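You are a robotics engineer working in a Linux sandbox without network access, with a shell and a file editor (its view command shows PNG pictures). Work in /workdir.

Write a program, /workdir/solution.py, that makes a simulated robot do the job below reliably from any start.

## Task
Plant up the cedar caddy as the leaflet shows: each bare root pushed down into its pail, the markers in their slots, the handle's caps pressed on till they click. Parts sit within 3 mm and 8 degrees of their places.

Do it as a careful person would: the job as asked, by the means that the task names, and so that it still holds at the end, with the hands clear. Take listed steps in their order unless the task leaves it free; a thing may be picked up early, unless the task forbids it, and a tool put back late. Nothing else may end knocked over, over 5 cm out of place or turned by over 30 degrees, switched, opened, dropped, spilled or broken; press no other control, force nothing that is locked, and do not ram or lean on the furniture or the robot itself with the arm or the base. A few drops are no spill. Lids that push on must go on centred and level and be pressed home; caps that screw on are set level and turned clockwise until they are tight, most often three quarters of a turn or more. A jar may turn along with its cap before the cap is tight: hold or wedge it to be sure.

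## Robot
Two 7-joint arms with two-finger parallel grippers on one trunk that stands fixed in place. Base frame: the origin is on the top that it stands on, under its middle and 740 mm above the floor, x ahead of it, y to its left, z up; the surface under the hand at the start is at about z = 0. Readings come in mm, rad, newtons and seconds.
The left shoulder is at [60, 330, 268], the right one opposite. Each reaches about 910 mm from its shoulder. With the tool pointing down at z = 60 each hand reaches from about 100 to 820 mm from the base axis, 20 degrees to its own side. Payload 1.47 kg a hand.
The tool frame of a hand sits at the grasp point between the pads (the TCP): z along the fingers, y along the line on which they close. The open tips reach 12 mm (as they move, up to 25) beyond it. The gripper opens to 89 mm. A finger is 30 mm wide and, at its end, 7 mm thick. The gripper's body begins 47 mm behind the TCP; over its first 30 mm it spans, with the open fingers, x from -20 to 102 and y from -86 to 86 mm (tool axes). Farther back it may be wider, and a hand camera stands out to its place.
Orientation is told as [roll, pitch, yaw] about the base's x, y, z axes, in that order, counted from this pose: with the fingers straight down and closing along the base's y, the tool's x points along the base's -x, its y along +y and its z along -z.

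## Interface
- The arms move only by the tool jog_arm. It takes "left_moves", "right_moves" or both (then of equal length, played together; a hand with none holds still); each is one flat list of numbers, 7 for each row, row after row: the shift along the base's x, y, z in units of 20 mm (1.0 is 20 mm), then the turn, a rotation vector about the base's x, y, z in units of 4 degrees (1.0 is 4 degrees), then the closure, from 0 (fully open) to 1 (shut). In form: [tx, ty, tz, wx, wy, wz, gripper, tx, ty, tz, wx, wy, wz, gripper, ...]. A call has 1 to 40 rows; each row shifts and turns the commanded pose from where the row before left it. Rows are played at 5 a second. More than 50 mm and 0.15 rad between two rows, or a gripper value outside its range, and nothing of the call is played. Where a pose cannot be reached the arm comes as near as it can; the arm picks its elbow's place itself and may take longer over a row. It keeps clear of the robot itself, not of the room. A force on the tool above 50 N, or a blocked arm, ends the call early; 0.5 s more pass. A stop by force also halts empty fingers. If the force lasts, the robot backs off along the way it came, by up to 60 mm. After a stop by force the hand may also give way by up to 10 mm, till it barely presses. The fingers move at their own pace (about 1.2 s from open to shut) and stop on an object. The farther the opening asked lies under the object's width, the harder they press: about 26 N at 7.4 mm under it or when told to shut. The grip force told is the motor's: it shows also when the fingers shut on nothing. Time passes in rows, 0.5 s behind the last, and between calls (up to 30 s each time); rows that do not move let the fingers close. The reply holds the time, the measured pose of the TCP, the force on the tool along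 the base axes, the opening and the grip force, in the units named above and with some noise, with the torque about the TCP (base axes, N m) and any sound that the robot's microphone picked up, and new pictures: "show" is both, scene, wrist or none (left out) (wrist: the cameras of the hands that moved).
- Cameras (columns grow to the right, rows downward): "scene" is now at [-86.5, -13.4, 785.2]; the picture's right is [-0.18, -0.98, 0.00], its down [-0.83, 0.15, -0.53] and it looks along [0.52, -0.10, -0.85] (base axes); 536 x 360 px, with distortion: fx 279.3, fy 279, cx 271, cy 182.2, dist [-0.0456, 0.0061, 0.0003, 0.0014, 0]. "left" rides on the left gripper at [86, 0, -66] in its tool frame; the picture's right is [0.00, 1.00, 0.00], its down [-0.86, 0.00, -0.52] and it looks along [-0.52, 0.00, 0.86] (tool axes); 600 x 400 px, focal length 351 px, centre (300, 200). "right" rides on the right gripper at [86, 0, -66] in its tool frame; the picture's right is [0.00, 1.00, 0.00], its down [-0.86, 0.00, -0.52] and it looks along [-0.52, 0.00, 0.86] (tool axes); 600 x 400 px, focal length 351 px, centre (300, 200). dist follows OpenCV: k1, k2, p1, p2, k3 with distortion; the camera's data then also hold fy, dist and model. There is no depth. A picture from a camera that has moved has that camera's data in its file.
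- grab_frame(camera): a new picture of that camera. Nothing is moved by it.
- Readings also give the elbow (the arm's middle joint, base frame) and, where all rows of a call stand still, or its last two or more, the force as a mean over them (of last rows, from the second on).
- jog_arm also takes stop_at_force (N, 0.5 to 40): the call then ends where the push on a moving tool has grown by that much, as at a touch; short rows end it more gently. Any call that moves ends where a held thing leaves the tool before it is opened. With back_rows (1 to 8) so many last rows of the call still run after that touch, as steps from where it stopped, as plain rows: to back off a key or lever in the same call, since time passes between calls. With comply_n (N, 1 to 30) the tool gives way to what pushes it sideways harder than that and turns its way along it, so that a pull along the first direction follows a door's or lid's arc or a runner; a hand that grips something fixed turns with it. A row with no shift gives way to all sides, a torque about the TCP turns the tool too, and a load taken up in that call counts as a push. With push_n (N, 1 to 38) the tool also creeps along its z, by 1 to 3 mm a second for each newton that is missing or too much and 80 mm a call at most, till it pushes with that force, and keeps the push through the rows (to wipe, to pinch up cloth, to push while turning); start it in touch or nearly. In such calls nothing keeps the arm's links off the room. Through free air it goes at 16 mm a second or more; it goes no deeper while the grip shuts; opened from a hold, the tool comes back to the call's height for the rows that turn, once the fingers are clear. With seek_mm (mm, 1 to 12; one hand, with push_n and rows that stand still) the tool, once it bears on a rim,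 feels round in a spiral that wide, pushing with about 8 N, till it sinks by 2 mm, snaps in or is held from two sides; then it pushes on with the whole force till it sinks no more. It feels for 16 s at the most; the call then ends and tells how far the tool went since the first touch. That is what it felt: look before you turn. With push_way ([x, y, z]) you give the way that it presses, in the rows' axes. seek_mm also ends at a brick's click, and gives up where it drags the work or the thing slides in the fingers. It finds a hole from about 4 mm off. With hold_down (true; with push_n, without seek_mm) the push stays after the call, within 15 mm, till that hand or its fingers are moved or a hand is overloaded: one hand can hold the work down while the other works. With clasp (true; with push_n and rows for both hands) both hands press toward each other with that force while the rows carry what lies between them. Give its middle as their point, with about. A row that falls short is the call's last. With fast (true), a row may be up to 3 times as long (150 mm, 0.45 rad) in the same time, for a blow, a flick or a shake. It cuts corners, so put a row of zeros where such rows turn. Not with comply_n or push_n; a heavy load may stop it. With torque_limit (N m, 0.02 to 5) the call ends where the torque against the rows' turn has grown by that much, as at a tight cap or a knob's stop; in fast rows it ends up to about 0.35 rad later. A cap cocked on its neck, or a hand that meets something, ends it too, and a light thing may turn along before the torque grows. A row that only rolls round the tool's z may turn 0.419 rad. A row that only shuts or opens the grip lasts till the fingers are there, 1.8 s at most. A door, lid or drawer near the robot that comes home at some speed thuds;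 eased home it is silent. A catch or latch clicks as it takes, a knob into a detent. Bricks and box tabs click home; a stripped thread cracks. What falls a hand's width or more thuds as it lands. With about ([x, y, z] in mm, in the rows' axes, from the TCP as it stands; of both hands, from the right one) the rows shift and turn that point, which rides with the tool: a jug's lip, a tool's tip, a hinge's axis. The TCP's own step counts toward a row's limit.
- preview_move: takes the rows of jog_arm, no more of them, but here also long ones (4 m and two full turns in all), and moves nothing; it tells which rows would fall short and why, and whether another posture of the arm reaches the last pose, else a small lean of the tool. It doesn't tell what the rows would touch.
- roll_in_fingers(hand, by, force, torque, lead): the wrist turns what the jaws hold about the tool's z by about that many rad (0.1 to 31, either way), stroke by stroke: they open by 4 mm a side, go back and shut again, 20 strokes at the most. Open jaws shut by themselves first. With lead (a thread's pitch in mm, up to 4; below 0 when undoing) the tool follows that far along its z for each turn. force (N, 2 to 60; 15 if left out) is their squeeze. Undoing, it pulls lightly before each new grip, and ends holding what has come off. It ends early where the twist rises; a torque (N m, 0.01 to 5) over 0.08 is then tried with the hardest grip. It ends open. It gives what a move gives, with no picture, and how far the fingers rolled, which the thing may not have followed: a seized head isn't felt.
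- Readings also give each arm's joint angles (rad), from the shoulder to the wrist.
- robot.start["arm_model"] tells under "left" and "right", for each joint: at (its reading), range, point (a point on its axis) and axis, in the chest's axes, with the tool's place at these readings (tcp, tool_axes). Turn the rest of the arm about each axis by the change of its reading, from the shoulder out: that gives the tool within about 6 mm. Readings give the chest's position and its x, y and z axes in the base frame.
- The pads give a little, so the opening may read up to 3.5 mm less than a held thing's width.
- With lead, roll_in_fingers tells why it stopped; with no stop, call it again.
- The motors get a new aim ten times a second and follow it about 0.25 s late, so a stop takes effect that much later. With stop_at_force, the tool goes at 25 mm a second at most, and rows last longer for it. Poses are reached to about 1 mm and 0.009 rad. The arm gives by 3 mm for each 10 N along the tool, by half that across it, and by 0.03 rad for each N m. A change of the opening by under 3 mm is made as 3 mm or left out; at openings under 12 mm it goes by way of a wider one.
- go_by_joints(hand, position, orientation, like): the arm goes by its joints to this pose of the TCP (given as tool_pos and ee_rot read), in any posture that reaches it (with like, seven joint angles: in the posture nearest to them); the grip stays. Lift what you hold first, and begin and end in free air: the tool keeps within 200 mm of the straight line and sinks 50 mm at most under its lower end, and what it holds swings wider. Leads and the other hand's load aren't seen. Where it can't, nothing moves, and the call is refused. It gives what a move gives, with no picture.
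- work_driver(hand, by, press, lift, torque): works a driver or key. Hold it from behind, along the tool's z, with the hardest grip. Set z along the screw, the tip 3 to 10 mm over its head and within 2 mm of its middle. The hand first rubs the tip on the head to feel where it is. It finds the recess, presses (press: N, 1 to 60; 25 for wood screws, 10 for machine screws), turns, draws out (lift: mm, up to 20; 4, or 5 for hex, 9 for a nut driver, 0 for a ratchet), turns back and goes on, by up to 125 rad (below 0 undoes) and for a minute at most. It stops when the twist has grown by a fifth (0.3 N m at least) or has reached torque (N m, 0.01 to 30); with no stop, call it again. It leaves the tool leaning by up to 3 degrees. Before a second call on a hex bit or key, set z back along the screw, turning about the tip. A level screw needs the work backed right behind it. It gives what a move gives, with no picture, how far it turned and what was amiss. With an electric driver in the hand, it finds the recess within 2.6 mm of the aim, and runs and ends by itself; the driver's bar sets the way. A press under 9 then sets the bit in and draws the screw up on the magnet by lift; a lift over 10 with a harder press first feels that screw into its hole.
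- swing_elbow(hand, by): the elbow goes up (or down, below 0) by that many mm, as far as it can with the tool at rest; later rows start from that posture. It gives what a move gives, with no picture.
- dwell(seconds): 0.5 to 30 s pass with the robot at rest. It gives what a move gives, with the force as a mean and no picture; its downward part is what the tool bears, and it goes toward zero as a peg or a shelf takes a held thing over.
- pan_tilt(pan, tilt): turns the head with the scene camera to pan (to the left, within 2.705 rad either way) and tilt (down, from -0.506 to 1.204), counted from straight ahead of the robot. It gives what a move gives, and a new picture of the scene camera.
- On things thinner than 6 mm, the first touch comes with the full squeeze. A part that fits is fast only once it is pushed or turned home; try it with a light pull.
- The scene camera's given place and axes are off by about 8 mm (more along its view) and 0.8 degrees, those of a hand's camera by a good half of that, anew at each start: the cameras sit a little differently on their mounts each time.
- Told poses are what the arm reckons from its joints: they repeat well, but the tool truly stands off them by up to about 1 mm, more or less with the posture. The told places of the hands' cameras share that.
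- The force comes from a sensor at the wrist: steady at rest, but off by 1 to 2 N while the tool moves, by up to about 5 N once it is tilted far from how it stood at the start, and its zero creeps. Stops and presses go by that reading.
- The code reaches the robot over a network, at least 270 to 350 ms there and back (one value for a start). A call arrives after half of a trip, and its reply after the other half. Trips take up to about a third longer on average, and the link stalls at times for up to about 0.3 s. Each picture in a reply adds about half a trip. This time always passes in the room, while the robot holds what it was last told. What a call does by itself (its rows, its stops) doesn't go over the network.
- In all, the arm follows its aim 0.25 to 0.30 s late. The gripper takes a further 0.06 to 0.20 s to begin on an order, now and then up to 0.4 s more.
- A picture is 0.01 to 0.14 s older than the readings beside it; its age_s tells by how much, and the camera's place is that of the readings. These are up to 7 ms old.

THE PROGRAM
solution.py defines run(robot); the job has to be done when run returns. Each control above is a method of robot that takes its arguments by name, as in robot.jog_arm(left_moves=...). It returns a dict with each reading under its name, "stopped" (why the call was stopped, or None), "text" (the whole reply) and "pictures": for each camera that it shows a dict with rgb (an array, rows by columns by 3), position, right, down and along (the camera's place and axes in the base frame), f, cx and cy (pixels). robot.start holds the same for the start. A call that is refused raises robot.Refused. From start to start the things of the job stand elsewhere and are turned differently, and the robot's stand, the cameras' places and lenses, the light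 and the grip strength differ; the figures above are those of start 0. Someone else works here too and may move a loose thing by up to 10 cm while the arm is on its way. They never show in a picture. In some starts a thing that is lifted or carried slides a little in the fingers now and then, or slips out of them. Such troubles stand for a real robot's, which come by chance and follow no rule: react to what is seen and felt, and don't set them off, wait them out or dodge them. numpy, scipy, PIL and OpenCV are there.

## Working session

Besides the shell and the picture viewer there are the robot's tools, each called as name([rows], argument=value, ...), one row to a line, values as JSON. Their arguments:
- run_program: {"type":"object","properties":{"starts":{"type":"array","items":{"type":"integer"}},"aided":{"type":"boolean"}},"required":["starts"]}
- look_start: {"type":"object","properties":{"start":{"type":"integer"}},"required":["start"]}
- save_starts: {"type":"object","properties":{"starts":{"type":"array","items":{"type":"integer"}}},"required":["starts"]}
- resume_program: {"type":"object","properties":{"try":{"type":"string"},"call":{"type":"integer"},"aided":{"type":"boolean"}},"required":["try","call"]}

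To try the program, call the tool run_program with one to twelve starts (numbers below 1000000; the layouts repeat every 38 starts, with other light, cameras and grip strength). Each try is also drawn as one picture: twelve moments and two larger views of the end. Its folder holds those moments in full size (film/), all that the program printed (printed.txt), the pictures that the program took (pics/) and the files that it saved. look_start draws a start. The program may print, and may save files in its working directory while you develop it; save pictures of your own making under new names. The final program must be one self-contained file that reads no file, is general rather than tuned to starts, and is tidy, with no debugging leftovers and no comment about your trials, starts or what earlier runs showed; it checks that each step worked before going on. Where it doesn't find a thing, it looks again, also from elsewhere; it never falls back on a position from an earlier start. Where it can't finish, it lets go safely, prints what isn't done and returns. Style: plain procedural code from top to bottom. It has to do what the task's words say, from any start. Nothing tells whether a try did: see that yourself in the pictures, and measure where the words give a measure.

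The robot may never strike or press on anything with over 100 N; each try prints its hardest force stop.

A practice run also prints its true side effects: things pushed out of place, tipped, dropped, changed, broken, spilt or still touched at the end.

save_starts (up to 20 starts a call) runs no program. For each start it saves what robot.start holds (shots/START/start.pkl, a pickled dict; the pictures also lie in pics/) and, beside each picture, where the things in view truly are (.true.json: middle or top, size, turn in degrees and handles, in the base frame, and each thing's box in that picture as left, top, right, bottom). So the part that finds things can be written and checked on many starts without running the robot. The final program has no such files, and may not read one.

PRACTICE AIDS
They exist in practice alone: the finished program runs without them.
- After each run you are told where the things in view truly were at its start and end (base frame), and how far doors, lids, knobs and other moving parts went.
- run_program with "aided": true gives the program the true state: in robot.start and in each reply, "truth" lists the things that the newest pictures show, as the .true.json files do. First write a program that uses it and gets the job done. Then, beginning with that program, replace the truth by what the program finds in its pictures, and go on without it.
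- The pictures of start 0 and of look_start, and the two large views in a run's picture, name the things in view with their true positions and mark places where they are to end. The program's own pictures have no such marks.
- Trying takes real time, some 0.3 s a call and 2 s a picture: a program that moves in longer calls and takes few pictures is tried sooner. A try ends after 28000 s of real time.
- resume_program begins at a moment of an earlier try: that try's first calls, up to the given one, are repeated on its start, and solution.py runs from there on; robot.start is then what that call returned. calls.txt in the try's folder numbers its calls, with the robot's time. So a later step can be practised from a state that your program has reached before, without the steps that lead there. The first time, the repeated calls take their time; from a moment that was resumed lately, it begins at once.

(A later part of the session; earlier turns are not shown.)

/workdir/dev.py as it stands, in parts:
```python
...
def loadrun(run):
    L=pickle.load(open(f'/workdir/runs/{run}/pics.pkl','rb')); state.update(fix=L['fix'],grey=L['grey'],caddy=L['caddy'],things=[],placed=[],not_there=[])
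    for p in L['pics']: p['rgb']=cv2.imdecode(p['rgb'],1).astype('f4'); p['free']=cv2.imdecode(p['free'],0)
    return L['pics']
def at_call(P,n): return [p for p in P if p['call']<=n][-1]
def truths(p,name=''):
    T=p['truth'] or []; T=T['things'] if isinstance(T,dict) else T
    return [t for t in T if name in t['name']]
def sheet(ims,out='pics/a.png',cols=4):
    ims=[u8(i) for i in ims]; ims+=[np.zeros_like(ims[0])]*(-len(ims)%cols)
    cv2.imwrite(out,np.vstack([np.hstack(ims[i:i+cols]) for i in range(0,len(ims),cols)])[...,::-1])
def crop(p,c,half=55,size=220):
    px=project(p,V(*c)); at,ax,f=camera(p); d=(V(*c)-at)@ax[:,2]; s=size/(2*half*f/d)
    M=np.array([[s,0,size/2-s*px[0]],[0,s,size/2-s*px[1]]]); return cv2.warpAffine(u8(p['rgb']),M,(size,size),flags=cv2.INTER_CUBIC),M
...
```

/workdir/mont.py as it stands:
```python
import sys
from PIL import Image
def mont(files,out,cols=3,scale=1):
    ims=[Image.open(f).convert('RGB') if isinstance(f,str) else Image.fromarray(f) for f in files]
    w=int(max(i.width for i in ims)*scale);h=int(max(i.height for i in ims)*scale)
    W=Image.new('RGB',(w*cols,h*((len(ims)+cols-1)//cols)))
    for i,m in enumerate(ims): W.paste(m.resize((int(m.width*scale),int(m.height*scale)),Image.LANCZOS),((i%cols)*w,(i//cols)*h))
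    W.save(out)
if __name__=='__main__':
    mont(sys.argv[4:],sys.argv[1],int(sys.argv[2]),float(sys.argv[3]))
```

```bash
cd /workdir && for s in 35 3; do echo == $s; head -1 runs/024_start$s/debug.txt | cut -c1-600; sed -n '/checkpoint pails/,$p' runs/024_start$s/debug.txt | cut -c1-200 | head -40; done
```

```text
== 35
#48 t119 l [365.1 -89.8  0. ] ((pai None [404. 125.] 6.01) (pai None [340. 236.] 4.76) (pai None [299. 131.] 3.03) (pai None [529. 175.] 2.14) (ros pale [ 293. -489.] 1.65) (ros blue [ 403. -455.] 1.22) (ros red [ 510. -240.] 2.06) (ros pink [ 486. -388.] 3.56) (cap cap [ 218. -397.] 2.34) (cap cap [ 191. -440.] 1.34) (bar bar [ 157. -123.] 1.18)) | F [-0.5 -0.2 -0.2] gap 88.8 0.0  
#155 checkpoint pails
#163 t344 r rosette pale [ 297. -487.5  45.3] [0. 0. 1.] 1.00 (22.15 7.07 0 30.79 48.79) | F [-0.2 -0.1 0. ] gap 88.8 0.0  
#166 t352 r there 0.90 | F [-0.3 -0.4 0.4] gap 48.8 0.1  
#171 STOP stopped in row 1 (right hand): the held thing left the tool; the commanded pose is now the
#178 t374 r no grip | F [-0.2 -0.3 0. ] gap 22.8 0.2  
#186 t389 r  lying? ([ 266.6 -529.3  13.8] [-0.14 -0.94 0.32] 1.37) 147.24 | F [ 0.1 -0.2 0. ] gap 48.8 0.2  
#192 t398 r  lying? ([ 266.4 -529.1  12.4] [-0.19 -0.96 0.21] 1.32) 147.62 | F [-0.3 -0.2 -0.4] gap 48.8 0.0  
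#193 t398 r rosette pale [ 266.4 -529.1  12.4] [-0.19 -0.96 0.21] 1.32 (4.61 23.52 26 34.59 52.59) | F [-0.3 -0.2 -0.4] gap 48.8 0.0  
#199 t410 r  lying? ([ 399.2 -457.9  24.1] [-0.38 -0.87 0.31] 1.19) 66.75 | F [-0.1 0.  0. ] gap 48.8 0.0  
#199 t410 r rosette blue [ 399.2 -457.9  24.1] [-0.38 -0.87 0.31] 1.19 None | F [-0.1 0.  0. ] gap 48.8 0.0  
#206 t427 l not there rosette [ 399.2 -457.9  24.1] | F [-0.4 -0.5 -0.1] gap 68.0 0.1  
#229 t475 r  lying? ([ 399.4 -458.2  24.5] [-0.34 -0.89 0.32] 1.17) 66.83 | F [-0.4 -0.2 0. ] gap 48.8 0.0  
#229 t475 r rosette blue [ 399.4 -458.2  24.5] [-0.34 -0.89 0.32] 1.17 None | F [-0.4 -0.2 0. ] gap 48.8 0.0  
#236 t493 l not there rosette [ 399.4 -458.2  24.5] | F [ 0.5 -0.6 -0.1] gap 68.0 0.1  
#259 t541 r not there rosette [ 276.8 -518.  35. ] | F [-0.2 0. -0.1] gap 48.8 0.2  
#265 t550 r  lying? ([ 266.1 -528.9  13.6] [-0.2 -0.95 0.24] 1.36) 147.10 | F [-0.4 -0.1 -0.3] gap 48.8 0.0  
#266 t550 r rosette pale [ 266.1 -528.9  13.6] [-0.2 -0.95 0.24] 1.36 (5.95 21.46 26 35.01 53.01) | F [-0.4 -0.1 -0.3] gap 48.8 0.0  
#272 t562 r  lying? ([ 399.5 -458.4  24.4] [-0.45 -0.84 0.32] 1.19) 66.85 | F [-0.3 0.1 -0.2] gap 48.8 0.1  
#272 t562 r rosette blue [ 399.5 -458.4  24.4] [-0.45 -0.84 0.32] 1.19 None | F [-0.3 0.1 -0.2] gap 48.8 0.1  
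#279 t580 l not there rosette [ 399.5 -458.4  24.4] | F [ 0.1 -0.3 -0.2] gap 68.0 0.0  
#302 t628 r  lying? ([ 399.7 -458.5  24.8] [-0.33 -0.89 0.33] 1.16) 66.72 | F [-0.2 0. -0.2] gap 48.8 0.0  
#302 t628 r rosette blue [ 399.7 -458.5  24.8] [-0.33 -0.89 0.33] 1.16 None | F [-0.2 0. -0.2] gap 48.8 0.0  
#309 t645 l not there rosette [ 399.7 -458.5  24.8] | F [ 0.2 -0.1 0. ] gap 68.0 0.0  
GIVEUP a pale rosette was not found
== 3
#48 t119 l [364.4 -90.5  0. ] ((pai None [427. 112.] 4.79) (pai None [322. 119.] 4.31) (pai None [547. 188.] 2.66) (pai None [300. 325.] 2.52) (ros pale [ 498. -134.] 5.71) (ros blue [ 325. -404.] 3.46) (ros red [ 425. -479.] 1.26) (ros pink [ 321. -500.] 1.74) (cap cap [243. 17.] 5.35) (cap cap [ 217. -191.] 4.74) (bar bar [ 177. -242.] 1.21)) | F [-0.2 0.  0. ] gap 88.9 0.0  
#141 checkpoint pails
#149 t320 r rosette pale [ 497.7 -134.  44.5] [0. 0. 1.] 1.00 (13.94 6.71 0 31.56 49.56) | F [-0.1 -0.2 0.3] gap 88.9 0.0  
#152 t326 r there 0.92 | F [-0.4 0.  0.4] gap 49.9 0.0  
#161 t343 r gripped | F [-0.1 -0.2 1. ] gap 28.1 5.7  
#173 t371 r  arms' offset [-0.7  0.66 0.7 ] | F [-0.1 -0.4 0.2] gap 28.1 5.0  
#173 t371 r held [ 1.4 1. 15. ] [ 0.05 0.03 -1. ] was [ 0.  0. 15.5] [ 0. 0. -1.] (0.76 0.74 0.74 0.51 0.62) 0.74 | F [-0.1 -0.4 0.2] gap 28.1 5.0  
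#183 t382 r  side views 45 -10 60 | F [-0.3 -0.2 0. ] gap 28.1 4.9  
#184 t382 r hole [-0.1 0.4 2.3] slid [-1. -6.] room 8.48 yaw [  1.8  2.4 -120. ] | F [-0.3 -0.2 0. ] gap 28.1 4.9  
#196 t403 r  poke [-0.14 -0.05 0.03] [ 0.2 -0.  2.5] 0.30 | F [0.1 0.3 0.4] gap 33.5 27.8  
#203 t414 r  in 6 [ 0.2 0.2 -5.9] -0.20  | F [0. 0.1 0. ] gap 33.5 27.6  
#219 t441 r pressed -1.41 0.30 16.63 snap | F [-0.3 0.  0.4] gap 0.0 22.3 snap 
#224 t449 r planted [-1.1 0.3 6.1] ((bare-root pale rosette (373.00 11.00 62.00) 0)) | F [-0.1 -0.5 0.2] gap 0.0 21.8  
#230 t458 r not there rosette [ 497.7 -134.  44.5] | F [ 0.1 -0.2 0.2] gap 0.0 22.3  
GIVEUP a pale rosette was not found
```

```bash
cd /workdir && cat > t_x.py <<'E'
from dev import *
P=loadrun('024_start35')
ims=[]
for n in (158,160,162,166):
    p=at_call(P,n); print(p['call'],[(t['name'],t['centre'],t['tilt']) for t in truths(p,'rosette')]); ims.append(crop(p,(297,-487,40),70,330)[0])
for n in (181,183,185,192):
    p=at_call(P,n); ims.append(crop(p,(285,-505,25),70,330)[0])
for n in (194,196,198,199):
    p=at_call(P,n); ims.append(crop(p,(400,-455,25),70,330)[0])
sheet(ims)
E
python t_x.py; sed -n '166,180p' runs/024_start35/calls.txt; ls runs/024_start35/film
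```

```text
158 [('bare-root pale rosette', [295.0, -491.0, 31.0], 0), ('bare-root blue rosette', [404.0, -448.0, 17.0], 68), ('bare-root red rosette', [509.0, -229.0, 17.0], 69), ('bare-root pink rosette', [484.0, -387.0, 31.0], 0)]
160 [('bare-root pale rosette', [295.0, -491.0, 31.0], 0), ('bare-root blue rosette', [404.0, -448.0, 17.0], 68), ('bare-root red rosette', [509.0, -229.0, 17.0], 69), ('bare-root pink rosette', [484.0, -387.0, 31.0], 0)]
162 [('bare-root pale rosette', [295.0, -491.0, 31.0], 0), ('bare-root blue rosette', [404.0, -448.0, 17.0], 68), ('bare-root red rosette', [509.0, -229.0, 17.0], 69), ('bare-root pink rosette', [484.0, -387.0, 31.0], 0)]
166 [('bare-root pale rosette', [295.0, -491.0, 31.0], 0), ('bare-root blue rosette', [404.0, -448.0, 17.0], 68), ('bare-root red rosette', [509.0, -229.0, 17.0], 69), ('bare-root pink rosette', [484.0, -387.0, 31.0], 0)]
166 352.2 s grab_frame
167 355.2 s jog_arm
168 357.3 s jog_arm
169 358.9 s jog_arm
170 361.2 s jog_arm
171 362.0 s jog_arm
172 363.6 s jog_arm
173 365.3 s jog_arm
174 366.9 s jog_arm
175 368.6 s jog_arm
176 370.2 s jog_arm
177 371.9 s jog_arm
178 373.6 s jog_arm
179 376.0 s jog_arm
180 377.9 s jog_arm
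00_0s.png
01_34s.png
02_65s.png
03_108s.png
04_146s.png
05_184s.png
06_230s.png
07_290s.png
08_364s.png
09_475s.png
10_597s.png
11_734s.png
```

View /workdir/pics/a.png

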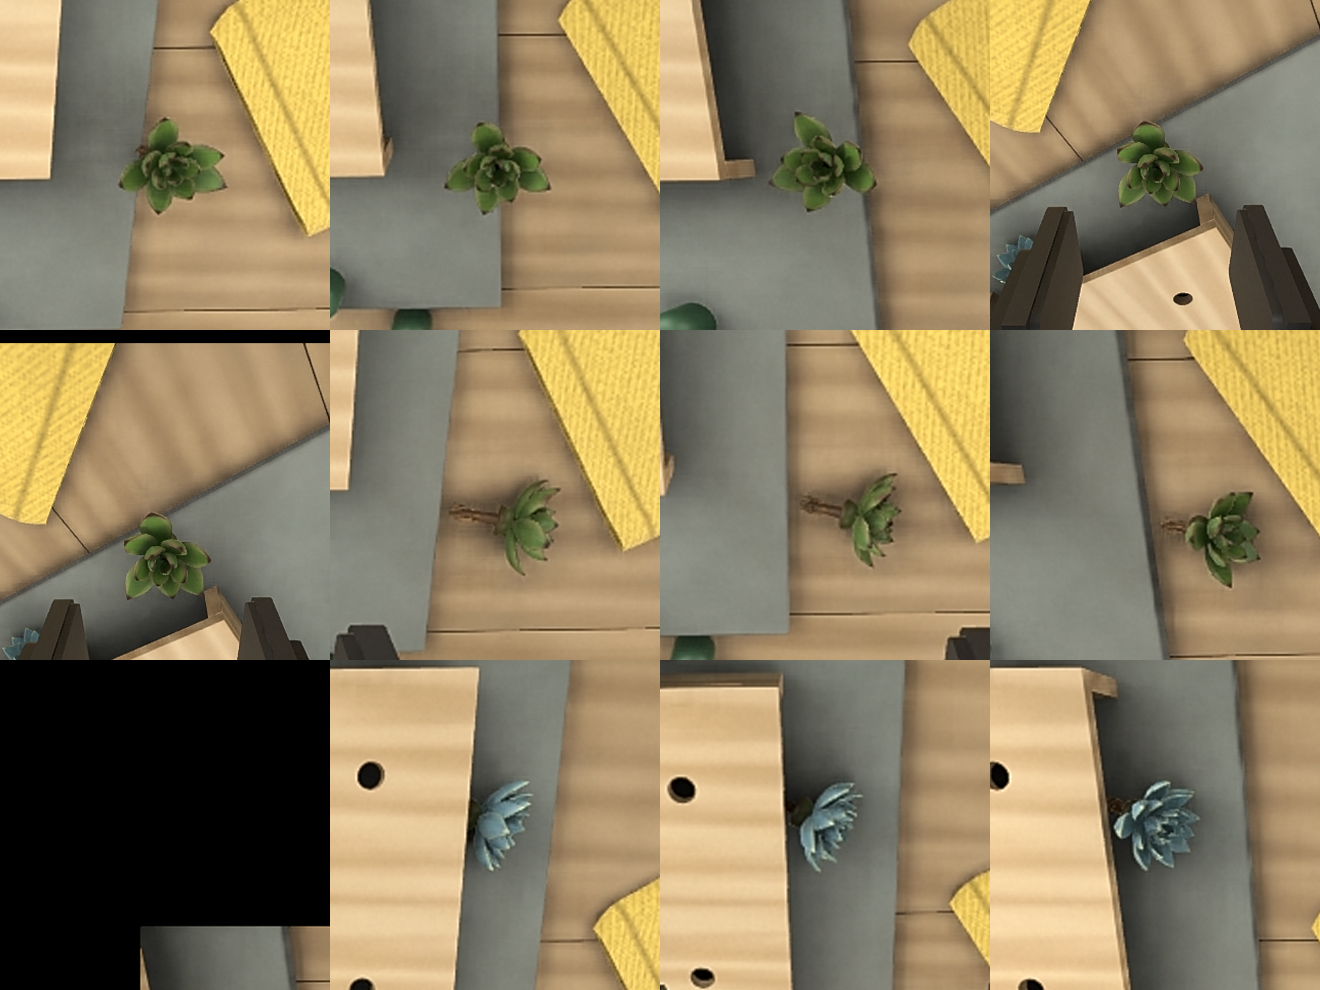

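```bash
cd /workdir && cat > solution.py <<'E'
def run(robot):
    r=robot.start
    print(r['time'],r['right_finger_gap'],r['right_finger_force'])
E
```

```text
(no output)
```

resume_program(try="runs/024_start8", call=292, aided=true)

```text
start 8: the program ran to its end; ended at 606 s after 0 calls; force stops 0; side effects: pc plant1 broken; pc plant1 is still touched; picture: runs/025_start8/film.png
truly, at the start (base frame, mm): small green pail middle [529.0, 73.0, 33.0], turned 15.0 degrees; green marker middle [475.0, 85.0, 40.0], turned -90.0 degrees; small yellow pail middle [300.0, 30.0, 33.0], turned -90.0 degrees; yellow marker middle [475.0, -55.0, 40.0], turned -90.0 degrees; small white pail middle [390.0, 30.0, 33.0], turned -90.0 degrees; white marker middle [475.0, 155.0, 40.0], turned -90.0 degrees; small blue pail middle [343.0, 225.0, 30.0], turned -142.0 degrees; blue marker middle [475.0, 15.0, 40.0], turned -90.0 degrees; handle bar middle [178.0, -43.0, 7.0], turned -86.0 degrees; bare-root pale rosette middle [418.0, -414.0, 38.0], turned -90.0 degrees; bare-root blue rosette middle [486.0, -461.0, 31.0], turned 159.0 degrees; bare-root red rosette middle [469.0, -557.0, 17.0], turned -42.0 degrees; wooden cap middle [92.0, -245.0, 11.0], turned -76.0 degrees; wooden cap middle [275.0, -240.0, 19.0], turned -149.0 degrees; caddy leaflet middle [636.0, -190.0, 134.0], turned -90.0 degrees; cedar caddy middle [365.0, -190.0, 84.0], turned -90.0 degrees
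truly, at the end (base frame, mm): small green pail middle [375.0, -88.0, 41.0], turned 103.0 degrees; green marker middle [475.0, 85.0, 40.0], turned -90.0 degrees; small yellow pail middle [374.0, -156.0, 41.0], turned -81.0 degrees; yellow marker middle [475.0, -55.0, 40.0], turned -90.0 degrees; small white pail middle [376.0, -223.0, 41.0], turned 159.0 degrees; white marker middle [475.0, 155.0, 40.0], turned -90.0 degrees; small blue pail middle [376.0, -291.0, 41.0], turned 95.0 degrees; blue marker middle [475.0, 15.0, 40.0], turned -90.0 degrees; handle bar middle [178.0, -43.0, 7.0], turned -86.0 degrees; bare-root pale rosette middle [375.0, -90.0, 62.0], turned 5.0 degrees; bare-root blue rosette middle [378.0, -156.0, 125.0], turned -155.0 degrees; bare-root red rosette middle [469.0, -557.0, 17.0], turned -42.0 degrees; bare-root pink rosette middle [319.0, -583.0, 31.0], turned -135.0 degrees; wooden cap middle [92.0, -245.0, 11.0], turned -76.0 degrees; wooden cap middle [275.0, -240.0, 19.0], turned -149.0 degrees; cedar caddy middle [365.0, -190.0, 84.0], turned -90.0 degrees
605.5 28.3 5.7
```

```bash
cd /workdir && cat > solution.py <<'E'
def run(robot):
    def go(g,n):
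        r=robot.jog_arm(right_moves=[0,0,0,0,0,0,1-g/89]*n)
        print(g,round(r['time'],1),r['right_finger_gap'],r['right_finger_force'],r['right_ft_force'],(r['stopped'] or '')[:16])
        return r
    r=robot.start
    print(r['time'],r['right_finger_gap'],r['right_finger_force'])
    for g in (44,41,38,35,32):
        for i in range(4):
            r=go(g,2)
    print(r['text'])
E
```

```text
(no output)
```

resume_program(try="runs/024_start8", call=255, aided=true)

```text
start 8: the program ran to its end; ended at 568 s after 20 calls; force stops 0; side effects: pc plant1 broken; pc plant1 is still touched; picture: runs/026_start8/film.png
truly, at the start (base frame, mm): small green pail middle [529.0, 73.0, 33.0], turned 15.0 degrees; green marker middle [475.0, 85.0, 40.0], turned -90.0 degrees; small yellow pail middle [300.0, 30.0, 33.0], turned -90.0 degrees; yellow marker middle [475.0, -55.0, 40.0], turned -90.0 degrees; small white pail middle [390.0, 30.0, 33.0], turned -90.0 degrees; white marker middle [475.0, 155.0, 40.0], turned -90.0 degrees; small blue pail middle [343.0, 225.0, 30.0], turned -142.0 degrees; blue marker middle [475.0, 15.0, 40.0], turned -90.0 degrees; handle bar middle [178.0, -43.0, 7.0], turned -86.0 degrees; bare-root pale rosette middle [418.0, -414.0, 38.0], turned -90.0 degrees; bare-root blue rosette middle [486.0, -461.0, 31.0], turned 159.0 degrees; bare-root red rosette middle [469.0, -557.0, 17.0], turned -42.0 degrees; wooden cap middle [92.0, -245.0, 11.0], turned -76.0 degrees; wooden cap middle [275.0, -240.0, 19.0], turned -149.0 degrees; caddy leaflet middle [636.0, -190.0, 134.0], turned -90.0 degrees; cedar caddy middle [365.0, -190.0, 84.0], turned -90.0 degrees
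truly, at the end (base frame, mm): small green pail middle [375.0, -88.0, 41.0], turned 103.0 degrees; green marker middle [475.0, 85.0, 40.0], turned -90.0 degrees; small yellow pail middle [374.0, -156.0, 41.0], turned -81.0 degrees; yellow marker middle [475.0, -55.0, 40.0], turned -90.0 degrees; small white pail middle [376.0, -223.0, 41.0], turned 159.0 degrees; white marker middle [475.0, 155.0, 40.0], turned -90.0 degrees; small blue pail middle [376.0, -291.0, 41.0], turned 95.0 degrees; blue marker middle [475.0, 15.0, 40.0], turned -90.0 degrees; handle bar middle [178.0, -43.0, 7.0], turned -86.0 degrees; bare-root pale rosette middle [375.0, -90.0, 62.0], turned 5.0 degrees; bare-root blue rosette middle [486.0, -458.0, 31.0], turned 175.0 degrees; bare-root red rosette middle [469.0, -557.0, 17.0], turned -42.0 degrees; wooden cap middle [92.0, -245.0, 11.0], turned -76.0 degrees; wooden cap middle [275.0, -240.0, 19.0], turned -149.0 degrees; planting board middle [365.0, -190.0, 18.0], turned -90.0 degrees; cedar caddy middle [365.0, -190.0, 84.0], turned -90.0 degrees
538.1 52.8 0.0
44 539.6 44.1 0.0 [-0.1, -0.5, -0.1] 
44 541.0 44.1 0.1 [0.1, -0.4, -0.3] 
44 542.3 44.1 0.0 [0.0, -0.5, -0.4] 
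44 543.6 44.1 0.0 [0.0, -0.4, -0.1] 
41 544.9 41.3 0.6 [0.0, -0.5, -0.1] 
41 546.3 41.3 0.3 [-0.1, -0.5, 0.1] 
41 547.6 41.3 0.2 [-0.2, -0.7, 0.1] 
41 548.9 41.3 0.2 [-0.2, -0.5, 0.1] 
38 551.0 38.5 4.8 [-0.2, -0.3, -0.2] stopped in row 2
38 552.4 37.4 2.4 [-0.1, -0.7, 0.3] 
38 553.8 38.1 2.1 [0.0, -0.9, 0.5] 
38 555.1 37.4 2.1 [-0.2, -0.8, 0.4] 
35 557.0 39.2 6.3 [-0.3, -0.5, 0.0] stopped in row 2
35 558.5 36.0 0.6 [0.0, -0.5, -0.2] stopped in row 2
35 559.9 36.0 0.8 [0.0, -0.4, -0.3] 
35 561.2 36.0 0.8 [0.0, -0.4, -0.3] 
32 563.4 38.1 0.8 [-0.1, -0.5, 0.0] stopped in row 2
32 564.8 33.9 4.3 [0.0, -0.6, -0.1] stopped in row 2
32 566.0 33.9 6.1 [-0.1, -0.6, -0.1] stopped in row 2
32 567.4 32.5 2.3 [-0.1, -0.4, -0.1] 
time: 567.4
left_tool_pos: [230.5, 600.7, 330.3]
left_ee_rot: [-0.003, 0.0, -2.124]
left_ft_force: [-0.4, 0.7, -0.1]
left_mean force: [-0.28, 0.76, -0.07]
left_ft_torque: [-0.11, -0.05, 0.0]
left_finger_gap: 67.9
left_finger_force: 0.0
left_joint angles: [0.874, -1.47, -0.71, 2.114, -0.941, 2.21, 1.124]
left_elbow: [-97.9, 573.0, 337.1]
right_tool_pos: [486.8, -457.6, 61.3]
right_ee_rot: [0.009, 0.0, 3.14]
right_ft_force: [-0.1, -0.4, -0.1]
right_mean force: [-0.12, -0.56, -0.07]
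right_ft_torque: [0.07, 0.01, -0.01]
right_finger_gap: 32.5
right_finger_force: 2.3
right_joint angles: [-0.033, 0.206, -0.251, 2.334, 0.075, 0.607, -0.34]
right_elbow: [169.1, -347.2, 543.9]
right joints allow a turn about the tool's z of: [4.014, -2.793]
chest position: [0.2, 0.0, 267.9]
chest axes: [[1.0, 0.0, 0.0], [0.0, 1.0, 0.0], [0.0, 0.0, 1.0]]
head pan, tilt: [-0.225, 1.082]
```

```bash
cd /workdir && cat > gx.py <<'E'
import sys
open('solution.py','w').write('''
def run(robot):
    out=[]
    def go(g,n,z=0):
        r=robot.jog_arm(right_moves=[0,0,z,0,0,0,1-g/89]*n)
        out.append(f"{g}:{r['right_finger_gap']}/{r['right_finger_force']}"+('!' if r['stopped'] else ''))
        return r
    for a in %s: go(*a)
    print(' '.join(out))
'''%sys.argv[1])
E
python gx.py "[(31,1)]*7+[(31,4,0.5)]+[(31,1)]*2"
```

```text
(no output)
```

resume_program(try="runs/024_start8", call=255)

```text
start 8: the program ran to its end; ended at 551 s after 10 calls; force stops 0; side effects: pc plant1 is still touched; picture: runs/027_start8/film.png
truly, at the start (base frame, mm): small green pail middle [529.0, 73.0, 33.0], turned 15.0 degrees; green marker middle [475.0, 85.0, 40.0], turned -90.0 degrees; small yellow pail middle [300.0, 30.0, 33.0], turned -90.0 degrees; yellow marker middle [475.0, -55.0, 40.0], turned -90.0 degrees; small white pail middle [390.0, 30.0, 33.0], turned -90.0 degrees; white marker middle [475.0, 155.0, 40.0], turned -90.0 degrees; small blue pail middle [343.0, 225.0, 30.0], turned -142.0 degrees; blue marker middle [475.0, 15.0, 40.0], turned -90.0 degrees; handle bar middle [178.0, -43.0, 7.0], turned -86.0 degrees; bare-root pale rosette middle [418.0, -414.0, 38.0], turned -90.0 degrees; bare-root blue rosette middle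 [486.0, -461.0, 31.0], turned 159.0 degrees; bare-root red rosette middle [469.0, -557.0, 17.0], turned -42.0 degrees; wooden cap middle [92.0, -245.0, 11.0], turned -76.0 degrees; wooden cap middle [275.0, -240.0, 19.0], turned -149.0 degrees; caddy leaflet middle [636.0, -190.0, 134.0], turned -90.0 degrees; cedar caddy middle [365.0, -190.0, 84.0], turned -90.0 degrees
truly, at the end (base frame, mm): small green pail middle [375.0, -88.0, 41.0], turned 103.0 degrees; green marker middle [475.0, 85.0, 40.0], turned -90.0 degrees; small yellow pail middle [374.0, -156.0, 41.0], turned -81.0 degrees; yellow marker middle [475.0, -55.0, 40.0], turned -90.0 degrees; small white pail middle [376.0, -223.0, 41.0], turned 159.0 degrees; white marker middle [475.0, 155.0, 40.0], turned -90.0 degrees; small blue pail middle [376.0, -291.0, 41.0], turned 95.0 degrees; blue marker middle [475.0, 15.0, 40.0], turned -90.0 degrees; handle bar middle [178.0, -43.0, 7.0], turned -86.0 degrees; bare-root pale rosette middle [375.0, -90.0, 62.0], turned 5.0 degrees; bare-root blue rosette middle [486.0, -459.0, 70.0], turned 161.0 degrees; bare-root red rosette middle [469.0, -557.0, 17.0], turned -42.0 degrees; bare-root pink rosette middle [319.0, -583.0, 31.0], turned -135.0 degrees; wooden cap middle [92.0, -245.0, 11.0], turned -76.0 degrees; wooden cap middle [275.0, -240.0, 19.0], turned -149.0 degrees; planting board middle [365.0, -190.0, 18.0], turned -90.0 degrees
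31:33.2/7.5 31:33.2/7.0 31:33.2/7.4 31:33.2/7.1 31:33.2/6.5 31:33.2/6.9 31:33.2/7.2 31:33.2/7.0 31:33.2/7.1 31:33.2/7.1
```

```bash
cd /workdir && python gx.py "[(27,1)]*7+[(27,4,0.5)]+[(27,1)]*2"
```

```text
(no output)
```

resume_program(try="runs/024_start8", call=255)

```text
start 8: the program ran to its end; ended at 551 s after 10 calls; force stops 0; side effects: pc plant1 broken; pc plant1 is still touched; picture: runs/028_start8/film.png
truly, at the start (base frame, mm): small green pail middle [529.0, 73.0, 33.0], turned 15.0 degrees; green marker middle [475.0, 85.0, 40.0], turned -90.0 degrees; small yellow pail middle [300.0, 30.0, 33.0], turned -90.0 degrees; yellow marker middle [475.0, -55.0, 40.0], turned -90.0 degrees; small white pail middle [390.0, 30.0, 33.0], turned -90.0 degrees; white marker middle [475.0, 155.0, 40.0], turned -90.0 degrees; small blue pail middle [343.0, 225.0, 30.0], turned -142.0 degrees; blue marker middle [475.0, 15.0, 40.0], turned -90.0 degrees; handle bar middle [178.0, -43.0, 7.0], turned -86.0 degrees; bare-root pale rosette middle [418.0, -414.0, 38.0], turned -90.0 degrees; bare-root blue rosette middle [486.0, -461.0, 31.0], turned 159.0 degrees; bare-root red rosette middle [469.0, -557.0, 17.0], turned -42.0 degrees; wooden cap middle [92.0, -245.0, 11.0], turned -76.0 degrees; wooden cap middle [275.0, -240.0, 19.0], turned -149.0 degrees; caddy leaflet middle [636.0, -190.0, 134.0], turned -90.0 degrees; cedar caddy middle [365.0, -190.0, 84.0], turned -90.0 degrees
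truly, at the end (base frame, mm): small green pail middle [375.0, -88.0, 41.0], turned 103.0 degrees; green marker middle [475.0, 85.0, 40.0], turned -90.0 degrees; small yellow pail middle [374.0, -156.0, 41.0], turned -81.0 degrees; yellow marker middle [475.0, -55.0, 40.0], turned -90.0 degrees; small white pail middle [376.0, -223.0, 41.0], turned 159.0 degrees; white marker middle [475.0, 155.0, 40.0], turned -90.0 degrees; small blue pail middle [376.0, -291.0, 41.0], turned 95.0 degrees; blue marker middle [475.0, 15.0, 40.0], turned -90.0 degrees; handle bar middle [178.0, -43.0, 7.0], turned -86.0 degrees; bare-root pale rosette middle [375.0, -90.0, 62.0], turned 5.0 degrees; bare-root blue rosette middle [486.0, -460.0, 70.0], turned 162.0 degrees; bare-root red rosette middle [469.0, -557.0, 17.0], turned -42.0 degrees; bare-root pink rosette middle [319.0, -583.0, 31.0], turned -135.0 degrees; wooden cap middle [92.0, -245.0, 11.0], turned -76.0 degrees; wooden cap middle [275.0, -240.0, 19.0], turned -149.0 degrees; planting board middle [365.0, -190.0, 18.0], turned -90.0 degrees
27:30.1/10.0 27:30.1/9.6 27:30.1/10.0 27:30.1/9.7 27:30.1/9.1 27:30.1/9.5 27:30.1/9.8 27:29.7/9.6 27:29.7/9.7 27:29.7/9.7
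```

```bash
cd /workdir && python gx.py "[(35,1)]*5+[(35,4,0.5)]+[(35,1)]*2+[(31.9,1)]*4"
```

```text
(no output)
```

resume_program(try="runs/024_start8", call=255)

```text
start 8: the program ran to its end; ended at 554 s after 12 calls; force stops 0; side effects: pc plant1 broken; picture: runs/029_start8/film.png
truly, at the start (base frame, mm): small green pail middle [529.0, 73.0, 33.0], turned 15.0 degrees; green marker middle [475.0, 85.0, 40.0], turned -90.0 degrees; small yellow pail middle [300.0, 30.0, 33.0], turned -90.0 degrees; yellow marker middle [475.0, -55.0, 40.0], turned -90.0 degrees; small white pail middle [390.0, 30.0, 33.0], turned -90.0 degrees; white marker middle [475.0, 155.0, 40.0], turned -90.0 degrees; small blue pail middle [343.0, 225.0, 30.0], turned -142.0 degrees; blue marker middle [475.0, 15.0, 40.0], turned -90.0 degrees; handle bar middle [178.0, -43.0, 7.0], turned -86.0 degrees; bare-root pale rosette middle [418.0, -414.0, 38.0], turned -90.0 degrees; bare-root blue rosette middle [486.0, -461.0, 31.0], turned 159.0 degrees; bare-root red rosette middle [469.0, -557.0, 17.0], turned -42.0 degrees; wooden cap middle [92.0, -245.0, 11.0], turned -76.0 degrees; wooden cap middle [275.0, -240.0, 19.0], turned -149.0 degrees; caddy leaflet middle [636.0, -190.0, 134.0], turned -90.0 degrees; cedar caddy middle [365.0, -190.0, 84.0], turned -90.0 degrees
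truly, at the end (base frame, mm): small green pail middle [375.0, -88.0, 41.0], turned 103.0 degrees; green marker middle [475.0, 85.0, 40.0], turned -90.0 degrees; small yellow pail middle [374.0, -156.0, 41.0], turned -81.0 degrees; yellow marker middle [475.0, -55.0, 40.0], turned -90.0 degrees; small white pail middle [376.0, -223.0, 41.0], turned 159.0 degrees; white marker middle [475.0, 155.0, 40.0], turned -90.0 degrees; small blue pail middle [376.0, -291.0, 41.0], turned 95.0 degrees; blue marker middle [475.0, 15.0, 40.0], turned -90.0 degrees; handle bar middle [178.0, -43.0, 7.0], turned -86.0 degrees; bare-root pale rosette middle [375.0, -90.0, 62.0], turned 5.0 degrees; bare-root blue rosette middle [483.0, -436.0, 19.0], turned 111.0 degrees; bare-root red rosette middle [469.0, -557.0, 17.0], turned -42.0 degrees; bare-root pink rosette middle [319.0, -583.0, 31.0], turned -135.0 degrees; wooden cap middle [92.0, -245.0, 11.0], turned -76.0 degrees; wooden cap middle [275.0, -240.0, 19.0], turned -149.0 degrees; planting board middle [365.0, -190.0, 18.0], turned -90.0 degrees
35:33.9/15.1 35:36.4/7.2! 35:39.2/1.0! 35:36.0/0.9! 35:36.0/1.3 35:36.0/1.5 35:36.0/1.5 35:36.0/1.6 31.9:41.6/0.2! 31.9:32.5/0.0 31.9:32.5/0.0 31.9:32.5/0.1
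```

```bash
cd /workdir && python gx.py "[(38.5,1)]*5+[(32.5,1)]*4+[(32.5,4,0.5)]+[(32.5,1)]*2"
```

```text
(no output)
```

resume_program(try="runs/024_start8", call=255)

```text
start 8: the program ran to its end; ended at 554 s after 12 calls; force stops 0; side effects: pc plant1 is still touched; picture: runs/030_start8/film.png
truly, at the start (base frame, mm): small green pail middle [529.0, 73.0, 33.0], turned 15.0 degrees; green marker middle [475.0, 85.0, 40.0], turned -90.0 degrees; small yellow pail middle [300.0, 30.0, 33.0], turned -90.0 degrees; yellow marker middle [475.0, -55.0, 40.0], turned -90.0 degrees; small white pail middle [390.0, 30.0, 33.0], turned -90.0 degrees; white marker middle [475.0, 155.0, 40.0], turned -90.0 degrees; small blue pail middle [343.0, 225.0, 30.0], turned -142.0 degrees; blue marker middle [475.0, 15.0, 40.0], turned -90.0 degrees; handle bar middle [178.0, -43.0, 7.0], turned -86.0 degrees; bare-root pale rosette middle [418.0, -414.0, 38.0], turned -90.0 degrees; bare-root blue rosette middle [486.0, -461.0, 31.0], turned 159.0 degrees; bare-root red rosette middle [469.0, -557.0, 17.0], turned -42.0 degrees; wooden cap middle [92.0, -245.0, 11.0], turned -76.0 degrees; wooden cap middle [275.0, -240.0, 19.0], turned -149.0 degrees; caddy leaflet middle [636.0, -190.0, 134.0], turned -90.0 degrees; cedar caddy middle [365.0, -190.0, 84.0], turned -90.0 degrees
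truly, at the end (base frame, mm): small green pail middle [375.0, -88.0, 41.0], turned 103.0 degrees; green marker middle [475.0, 85.0, 40.0], turned -90.0 degrees; small yellow pail middle [374.0, -156.0, 41.0], turned -81.0 degrees; yellow marker middle [475.0, -55.0, 40.0], turned -90.0 degrees; small white pail middle [376.0, -223.0, 41.0], turned 159.0 degrees; white marker middle [475.0, 155.0, 40.0], turned -90.0 degrees; small blue pail middle [376.0, -291.0, 41.0], turned 95.0 degrees; blue marker middle [475.0, 15.0, 40.0], turned -90.0 degrees; handle bar middle [178.0, -43.0, 7.0], turned -86.0 degrees; bare-root pale rosette middle [375.0, -90.0, 62.0], turned 5.0 degrees; bare-root blue rosette middle [486.0, -459.0, 70.0], turned 162.0 degrees; bare-root red rosette middle [469.0, -557.0, 17.0], turned -42.0 degrees; bare-root pink rosette middle [319.0, -583.0, 31.0], turned -135.0 degrees; wooden cap middle [92.0, -245.0, 11.0], turned -76.0 degrees; wooden cap middle [275.0, -240.0, 19.0], turned -149.0 degrees; planting board middle [365.0, -190.0, 18.0], turned -90.0 degrees
38.5:39.5/3.5! 38.5:39.2/1.3 38.5:39.2/1.0 38.5:39.2/1.2 38.5:39.2/1.3 32.5:39.2/1.3! 32.5:34.3/3.7 32.5:34.3/3.9 32.5:34.3/4.3 32.5:34.3/3.3 32.5:34.3/3.8 32.5:34.3/3.8
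```

```bash
cd /workdir && cat > gx2.py <<'E'
import sys
open('solution.py','w').write('''
def run(robot):
    def go(g,n,z=0):
        r=robot.jog_arm(right_moves=[0,0,z,0,0,0,1-g/89]*n)
        return f"{r['right_finger_gap']:.0f}/{r['right_finger_force']:.1f}"+('!' if r['stopped'] else '')
    for wide,g in %s:
        o=[]
        for k in range(4):
            go(wide,2); o.append(' '.join(go(g,1) for i in range(3)))
        print(wide,g,' | '.join(o))
'''%sys.argv[1])
E
python gx2.py "[(48,g) for g in (32,30,28,26,24)]+[(80,g) for g in (30,27)]+[(39,g) for g in (30,27)]"
```

```text
(no output)
```

resume_program(try="runs/024_start8", call=176)

```text
start 8: the program ran to its end; ended at 618 s after 144 calls; force stops 0; side effects: pc plant0 broken; pc plant0 is still touched; picture: runs/031_start8/film.png
truly, at the start (base frame, mm): small green pail middle [529.0, 73.0, 33.0], turned 15.0 degrees; green marker middle [475.0, 85.0, 40.0], turned -90.0 degrees; small yellow pail middle [300.0, 30.0, 33.0], turned -90.0 degrees; yellow marker middle [475.0, -55.0, 40.0], turned -90.0 degrees; small white pail middle [390.0, 30.0, 33.0], turned -90.0 degrees; white marker middle [475.0, 155.0, 40.0], turned -90.0 degrees; small blue pail middle [343.0, 225.0, 30.0], turned -142.0 degrees; blue marker middle [475.0, 15.0, 40.0], turned -90.0 degrees; handle bar middle [178.0, -43.0, 7.0], turned -86.0 degrees; bare-root pale rosette middle [418.0, -414.0, 38.0], turned -90.0 degrees; bare-root blue rosette middle [486.0, -461.0, 31.0], turned 159.0 degrees; bare-root red rosette middle [469.0, -557.0, 17.0], turned -42.0 degrees; wooden cap middle [92.0, -245.0, 11.0], turned -76.0 degrees; wooden cap middle [275.0, -240.0, 19.0], turned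 -149.0 degrees; caddy leaflet middle [636.0, -190.0, 134.0], turned -90.0 degrees; cedar caddy middle [365.0, -190.0, 84.0], turned -90.0 degrees
truly, at the end (base frame, mm): small green pail middle [375.0, -88.0, 41.0], turned 103.0 degrees; green marker middle [475.0, 85.0, 40.0], turned -90.0 degrees; small yellow pail middle [375.0, -156.0, 41.0], turned -81.0 degrees; yellow marker middle [475.0, -55.0, 40.0], turned -90.0 degrees; small white pail middle [376.0, -223.0, 41.0], turned 159.0 degrees; white marker middle [475.0, 155.0, 40.0], turned -90.0 degrees; small blue pail middle [376.0, -291.0, 41.0], turned 95.0 degrees; blue marker middle [475.0, 15.0, 40.0], turned -90.0 degrees; handle bar middle [178.0, -43.0, 7.0], turned -86.0 degrees; bare-root pale rosette middle [418.0, -415.0, 38.0], turned -84.0 degrees; bare-root blue rosette middle [486.0, -461.0, 31.0], turned 159.0 degrees; bare-root red rosette middle [469.0, -557.0, 17.0], turned -42.0 degrees; bare-root pink rosette middle [319.0, -583.0, 31.0], turned -135.0 degrees; wooden cap middle [92.0, -245.0, 11.0], turned -76.0 degrees; wooden cap middle [275.0, -240.0, 19.0], turned -149.0 degrees; planting board middle [365.0, -190.0, 18.0], turned -90.0 degrees
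48 32 32/1.9 32/1.4 32/1.6 | 33/2.2! 32/1.0 32/1.1 | 32/0.0! 32/0.4 32/1.3 | 32/0.1! 32/0.4 32/0.8
48 30 32/4.7! 30/2.9 30/2.9 | 31/2.6 31/2.6 31/1.5 | 31/1.7! 37/1.3! 30/1.3 | 30/2.7 30/2.6 30/2.2
48 28 29/2.8 29/2.7 29/3.1 | 29/2.7 29/2.6 29/2.4 | 29/2.7 29/2.7 29/3.0 | 29/2.4 29/2.4 29/2.3
48 26 27/5.7 27/5.4 27/5.4 | 27/4.9 27/4.8 27/5.3 | 28/5.4 28/5.6 28/5.6 | 30/8.6! 30/9.7! 31/2.6!
48 24 26/6.1 26/6.2 26/6.8 | 26/5.0 26/6.8 26/6.3 | 26/6.2 26/6.8 26/6.5 | 26/5.3 26/7.0 26/7.0
80 30 30/0.5! 30/0.1 30/0.5 | 28/15.1 30/0.1! 30/0.7 | 30/0.9 30/1.2 30/0.9 | 30/0.2! 30/1.3 30/0.4
80 27 28/0.5! 28/1.0 28/0.4 | 27/2.5 27/1.8 27/1.7 | 27/2.4 27/1.7 27/2.2 | 27/3.0 27/1.5 27/2.0
39 30 30/0.1 30/0.0 30/0.1 | 30/0.0 30/0.0 30/0.1 | 30/0.0 30/0.1 30/0.0 | 30/0.1 30/0.0 30/0.0
39 27 27/1.7 27/1.5 27/1.2 | 26/12.6 28/3.2! 28/1.0 | 27/2.4 27/1.9 27/1.7 | 27/1.9 27/2.2 27/1.8
```

```bash
cd /workdir && cat > solution.py <<'E'
import random,collections
def run(robot):
    def go(g,n,z=0):
        r=robot.jog_arm(right_moves=[0,0,z,0,0,0,1-g/89]*n)
        return r['right_finger_gap'],r['right_finger_force'],bool(r['stopped'])
    w=34.0; res=collections.defaultdict(list); ws=[]
    random.seed(1); z=0
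    for rep in range(7):
      for dz in (0,-4):
        go(46,2); go(46,2,(dz-z)/40); z=dz
        for F in (3.5,5.5,7.5):
            for pre in (2.5,13):
                go(w+13,2)
                if pre<10: go(w+pre,2)
                g=w-F/0.68
                a=[go(g,1),go(g,3),go(g,1)]
                bad=any(x[2] for x in a) or max(x[0] for x in a)-min(x[0] for x in a)>1.2 or max(x[1] for x in a)-min(x[1] for x in a)>3
                res[dz,F,pre].append(f"{a[-1][1]:.0f}"+('!'*sum(x[2] for x in a) or '~' if bad else ''))
                if not bad: w=0.5*w+0.5*(g+a[-1][1]/0.68)
        ws.append(round(w))
    for k in sorted(res): print(k,' '.join(res[k]))
    print(ws)
E
```

```text
(no output)
```

resume_program(try="runs/024_start8", call=176)

```text
start 8: the program ran to its end; ended at 1051 s after 406 calls; force stops 0; side effects: pc plant0 broken; pc plant0 is still touched; picture: runs/032_start8/film.png
truly, at the start (base frame, mm): small green pail middle [529.0, 73.0, 33.0], turned 15.0 degrees; green marker middle [475.0, 85.0, 40.0], turned -90.0 degrees; small yellow pail middle [300.0, 30.0, 33.0], turned -90.0 degrees; yellow marker middle [475.0, -55.0, 40.0], turned -90.0 degrees; small white pail middle [390.0, 30.0, 33.0], turned -90.0 degrees; white marker middle [475.0, 155.0, 40.0], turned -90.0 degrees; small blue pail middle [343.0, 225.0, 30.0], turned -142.0 degrees; blue marker middle [475.0, 15.0, 40.0], turned -90.0 degrees; handle bar middle [178.0, -43.0, 7.0], turned -86.0 degrees; bare-root pale rosette middle [418.0, -414.0, 38.0], turned -90.0 degrees; bare-root blue rosette middle [486.0, -461.0, 31.0], turned 159.0 degrees; bare-root red rosette middle [469.0, -557.0, 17.0], turned -42.0 degrees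; wooden cap middle [92.0, -245.0, 11.0], turned -76.0 degrees; wooden cap middle [275.0, -240.0, 19.0], turned -149.0 degrees; caddy leaflet middle [636.0, -190.0, 134.0], turned -90.0 degrees; cedar caddy middle [365.0, -190.0, 84.0], turned -90.0 degrees
truly, at the end (base frame, mm): small green pail middle [375.0, -88.0, 41.0], turned 103.0 degrees; green marker middle [475.0, 85.0, 40.0], turned -90.0 degrees; small yellow pail middle [375.0, -156.0, 41.0], turned -81.0 degrees; yellow marker middle [475.0, -55.0, 40.0], turned -90.0 degrees; small white pail middle [376.0, -223.0, 41.0], turned 159.0 degrees; white marker middle [475.0, 155.0, 40.0], turned -90.0 degrees; small blue pail middle [376.0, -291.0, 41.0], turned 95.0 degrees; blue marker middle [475.0, 15.0, 40.0], turned -90.0 degrees; handle bar middle [178.0, -43.0, 7.0], turned -86.0 degrees; bare-root pale rosette middle [419.0, -413.0, 38.0], turned -83.0 degrees; bare-root blue rosette middle [486.0, -461.0, 31.0], turned 159.0 degrees; bare-root red rosette middle [469.0, -557.0, 17.0], turned -42.0 degrees; bare-root pink rosette middle [319.0, -583.0, 31.0], turned -135.0 degrees; wooden cap middle [92.0, -245.0, 11.0], turned -76.0 degrees; wooden cap middle [275.0, -240.0, 19.0], turned -149.0 degrees; planting board middle [365.0, -190.0, 18.0], turned -90.0 degrees
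(-4, 3.5, 2.5) 1! 0 0 0 0 1 1
(-4, 3.5, 13) 1! 3 0 3! 1 2 3
(-4, 5.5, 2.5) 7!!! 8 6 6 8 10 8
(-4, 5.5, 13) 2!! 4~ 5 5! 6!! 4 4
(-4, 7.5, 2.5) 5 10 11 10 10 11 14
(-4, 7.5, 13) 8 6 7 6 5 6 2!
(0, 3.5, 2.5) 6!!! 1 1 1 1 0 0
(0, 3.5, 13) 2 4!! 4 2! 2! 3 2
(0, 5.5, 2.5) 6 6!! 6 7!! 7 10 7
(0, 5.5, 13) 7 3! 6 4 5! 3! 6
(0, 7.5, 2.5) 8 6 11 11 11 9 11
(0, 7.5, 13) 8 8 4! 6 5~ 6 6
[35, 33, 31, 30, 32, 30, 28, 28, 29, 26, 26, 26, 26, 29]
```

```bash
cd /workdir && cat > solution.py <<'E'
import cv2,numpy as np
def run(robot):
    r=robot.jog_arm(right_moves=[0,0,0,0,0,0,1-35/89])
    o=[r['text'][:0]+f"{r['time']}:{r['right_finger_gap']}/{r['right_finger_force']}"]; ims=[]
    for i in range(12):
        r=robot.grab_frame(camera='right'); ims.append(r['pictures']['right']['rgb'][150:330,170:430])
        o.append(f"{r.get('time')}:{r.get('right_finger_gap')}/{r.get('right_finger_force')}")
    r=robot.dwell(seconds=0.5); o.append(f"{r['time']}:{r['right_finger_gap']}/{r['right_finger_force']}")
    print(' '.join(o))
    cv2.imwrite('seq.png',np.vstack([np.hstack(ims[i:i+4]) for i in (0,4,8)])[...,::-1])
E
```

```text
(no output)
```

resume_program(try="runs/024_start8", call=255)

```text
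start 8: the program ran to its end; ended at 547 s after 14 calls; force stops 0; side effects: pc plant1 broken; pc plant1 is still touched; picture: runs/033_start8/film.png
truly, at the start (base frame, mm): small green pail middle [529.0, 73.0, 33.0], turned 15.0 degrees; green marker middle [475.0, 85.0, 40.0], turned -90.0 degrees; small yellow pail middle [300.0, 30.0, 33.0], turned -90.0 degrees; yellow marker middle [475.0, -55.0, 40.0], turned -90.0 degrees; small white pail middle [390.0, 30.0, 33.0], turned -90.0 degrees; white marker middle [475.0, 155.0, 40.0], turned -90.0 degrees; small blue pail middle [343.0, 225.0, 30.0], turned -142.0 degrees; blue marker middle [475.0, 15.0, 40.0], turned -90.0 degrees; handle bar middle [178.0, -43.0, 7.0], turned -86.0 degrees; bare-root pale rosette middle [418.0, -414.0, 38.0], turned -90.0 degrees; bare-root blue rosette middle [486.0, -461.0, 31.0], turned 159.0 degrees; bare-root red rosette middle [469.0, -557.0, 17.0], turned -42.0 degrees; wooden cap middle [92.0, -245.0, 11.0], turned -76.0 degrees; wooden cap middle [275.0, -240.0, 19.0], turned -149.0 degrees; caddy leaflet middle [636.0, -190.0, 134.0], turned -90.0 degrees; cedar caddy middle [365.0, -190.0, 84.0], turned -90.0 degrees
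truly, at the end (base frame, mm): small green pail middle [375.0, -88.0, 41.0], turned 103.0 degrees; green marker middle [475.0, 85.0, 40.0], turned -90.0 degrees; small yellow pail middle [374.0, -156.0, 41.0], turned -81.0 degrees; yellow marker middle [475.0, -55.0, 40.0], turned -90.0 degrees; small white pail middle [376.0, -223.0, 41.0], turned 159.0 degrees; white marker middle [475.0, 155.0, 40.0], turned -90.0 degrees; small blue pail middle [376.0, -291.0, 41.0], turned 95.0 degrees; blue marker middle [475.0, 15.0, 40.0], turned -90.0 degrees; handle bar middle [178.0, -43.0, 7.0], turned -86.0 degrees; bare-root pale rosette middle [375.0, -90.0, 62.0], turned 5.0 degrees; bare-root blue rosette middle [486.0, -460.0, 31.0], turned 162.0 degrees; bare-root red rosette middle [469.0, -557.0, 17.0], turned -42.0 degrees; wooden cap middle [92.0, -245.0, 11.0], turned -76.0 degrees; wooden cap middle [275.0, -240.0, 19.0], turned -149.0 degrees; planting board middle [365.0, -190.0, 18.0], turned -90.0 degrees; cedar caddy middle [365.0, -190.0, 84.0], turned -90.0 degrees
539.6:33.9/15.1 None:None/None None:None/None None:None/None None:None/None None:None/None None:None/None None:None/None None:None/None None:None/None None:None/None None:None/None None:None/None 547.2:36.0/2.0
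```

View /workdir/runs/033_start8/seq.png

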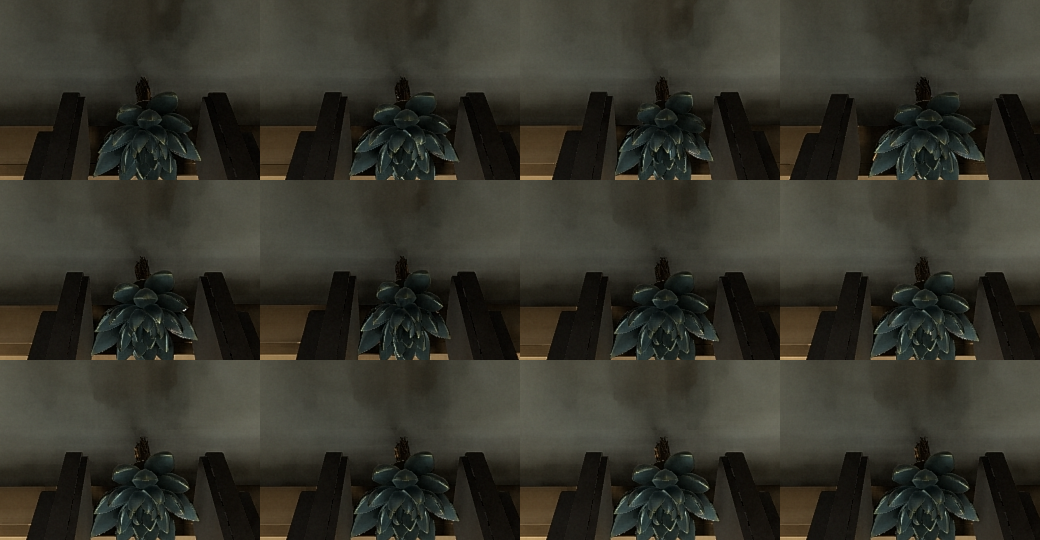

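```bash
cd /workdir && cat > gx3.py <<'E'
import sys
open('solution.py','w').write('''
import random
def run(robot):
    def go(g,n,z=0):
        r=robot.jog_arm(right_moves=[0,0,z,0,0,0,1-g/89]*n)
        return r['right_finger_gap'],r['right_finger_force'],bool(r['stopped'])
    random.seed(2); o=[]; top,least,N=%s
    for rep in range(N):
        go(top+8,2); g=top+random.uniform(0,3); stops=0
        while g>22:
            a=[go(g,2),go(g,1)]
            while (a[-1][2] or abs(a[-1][0]-a[-2][0])>0.5) and len(a)<8: a.append(go(g,1))
            stops+=sum(x[2] for x in a); F=(a[-1][1]+go(g,1)[1])/2
            if F>least: break
            g-=3.05
        o.append(f"{g:.0f}/{F:.1f}"+'!'*stops)
    print(' '.join(o))
'''%sys.argv[1])
E
python gx3.py "35,1.0,36"
```

```text
(no output)
```

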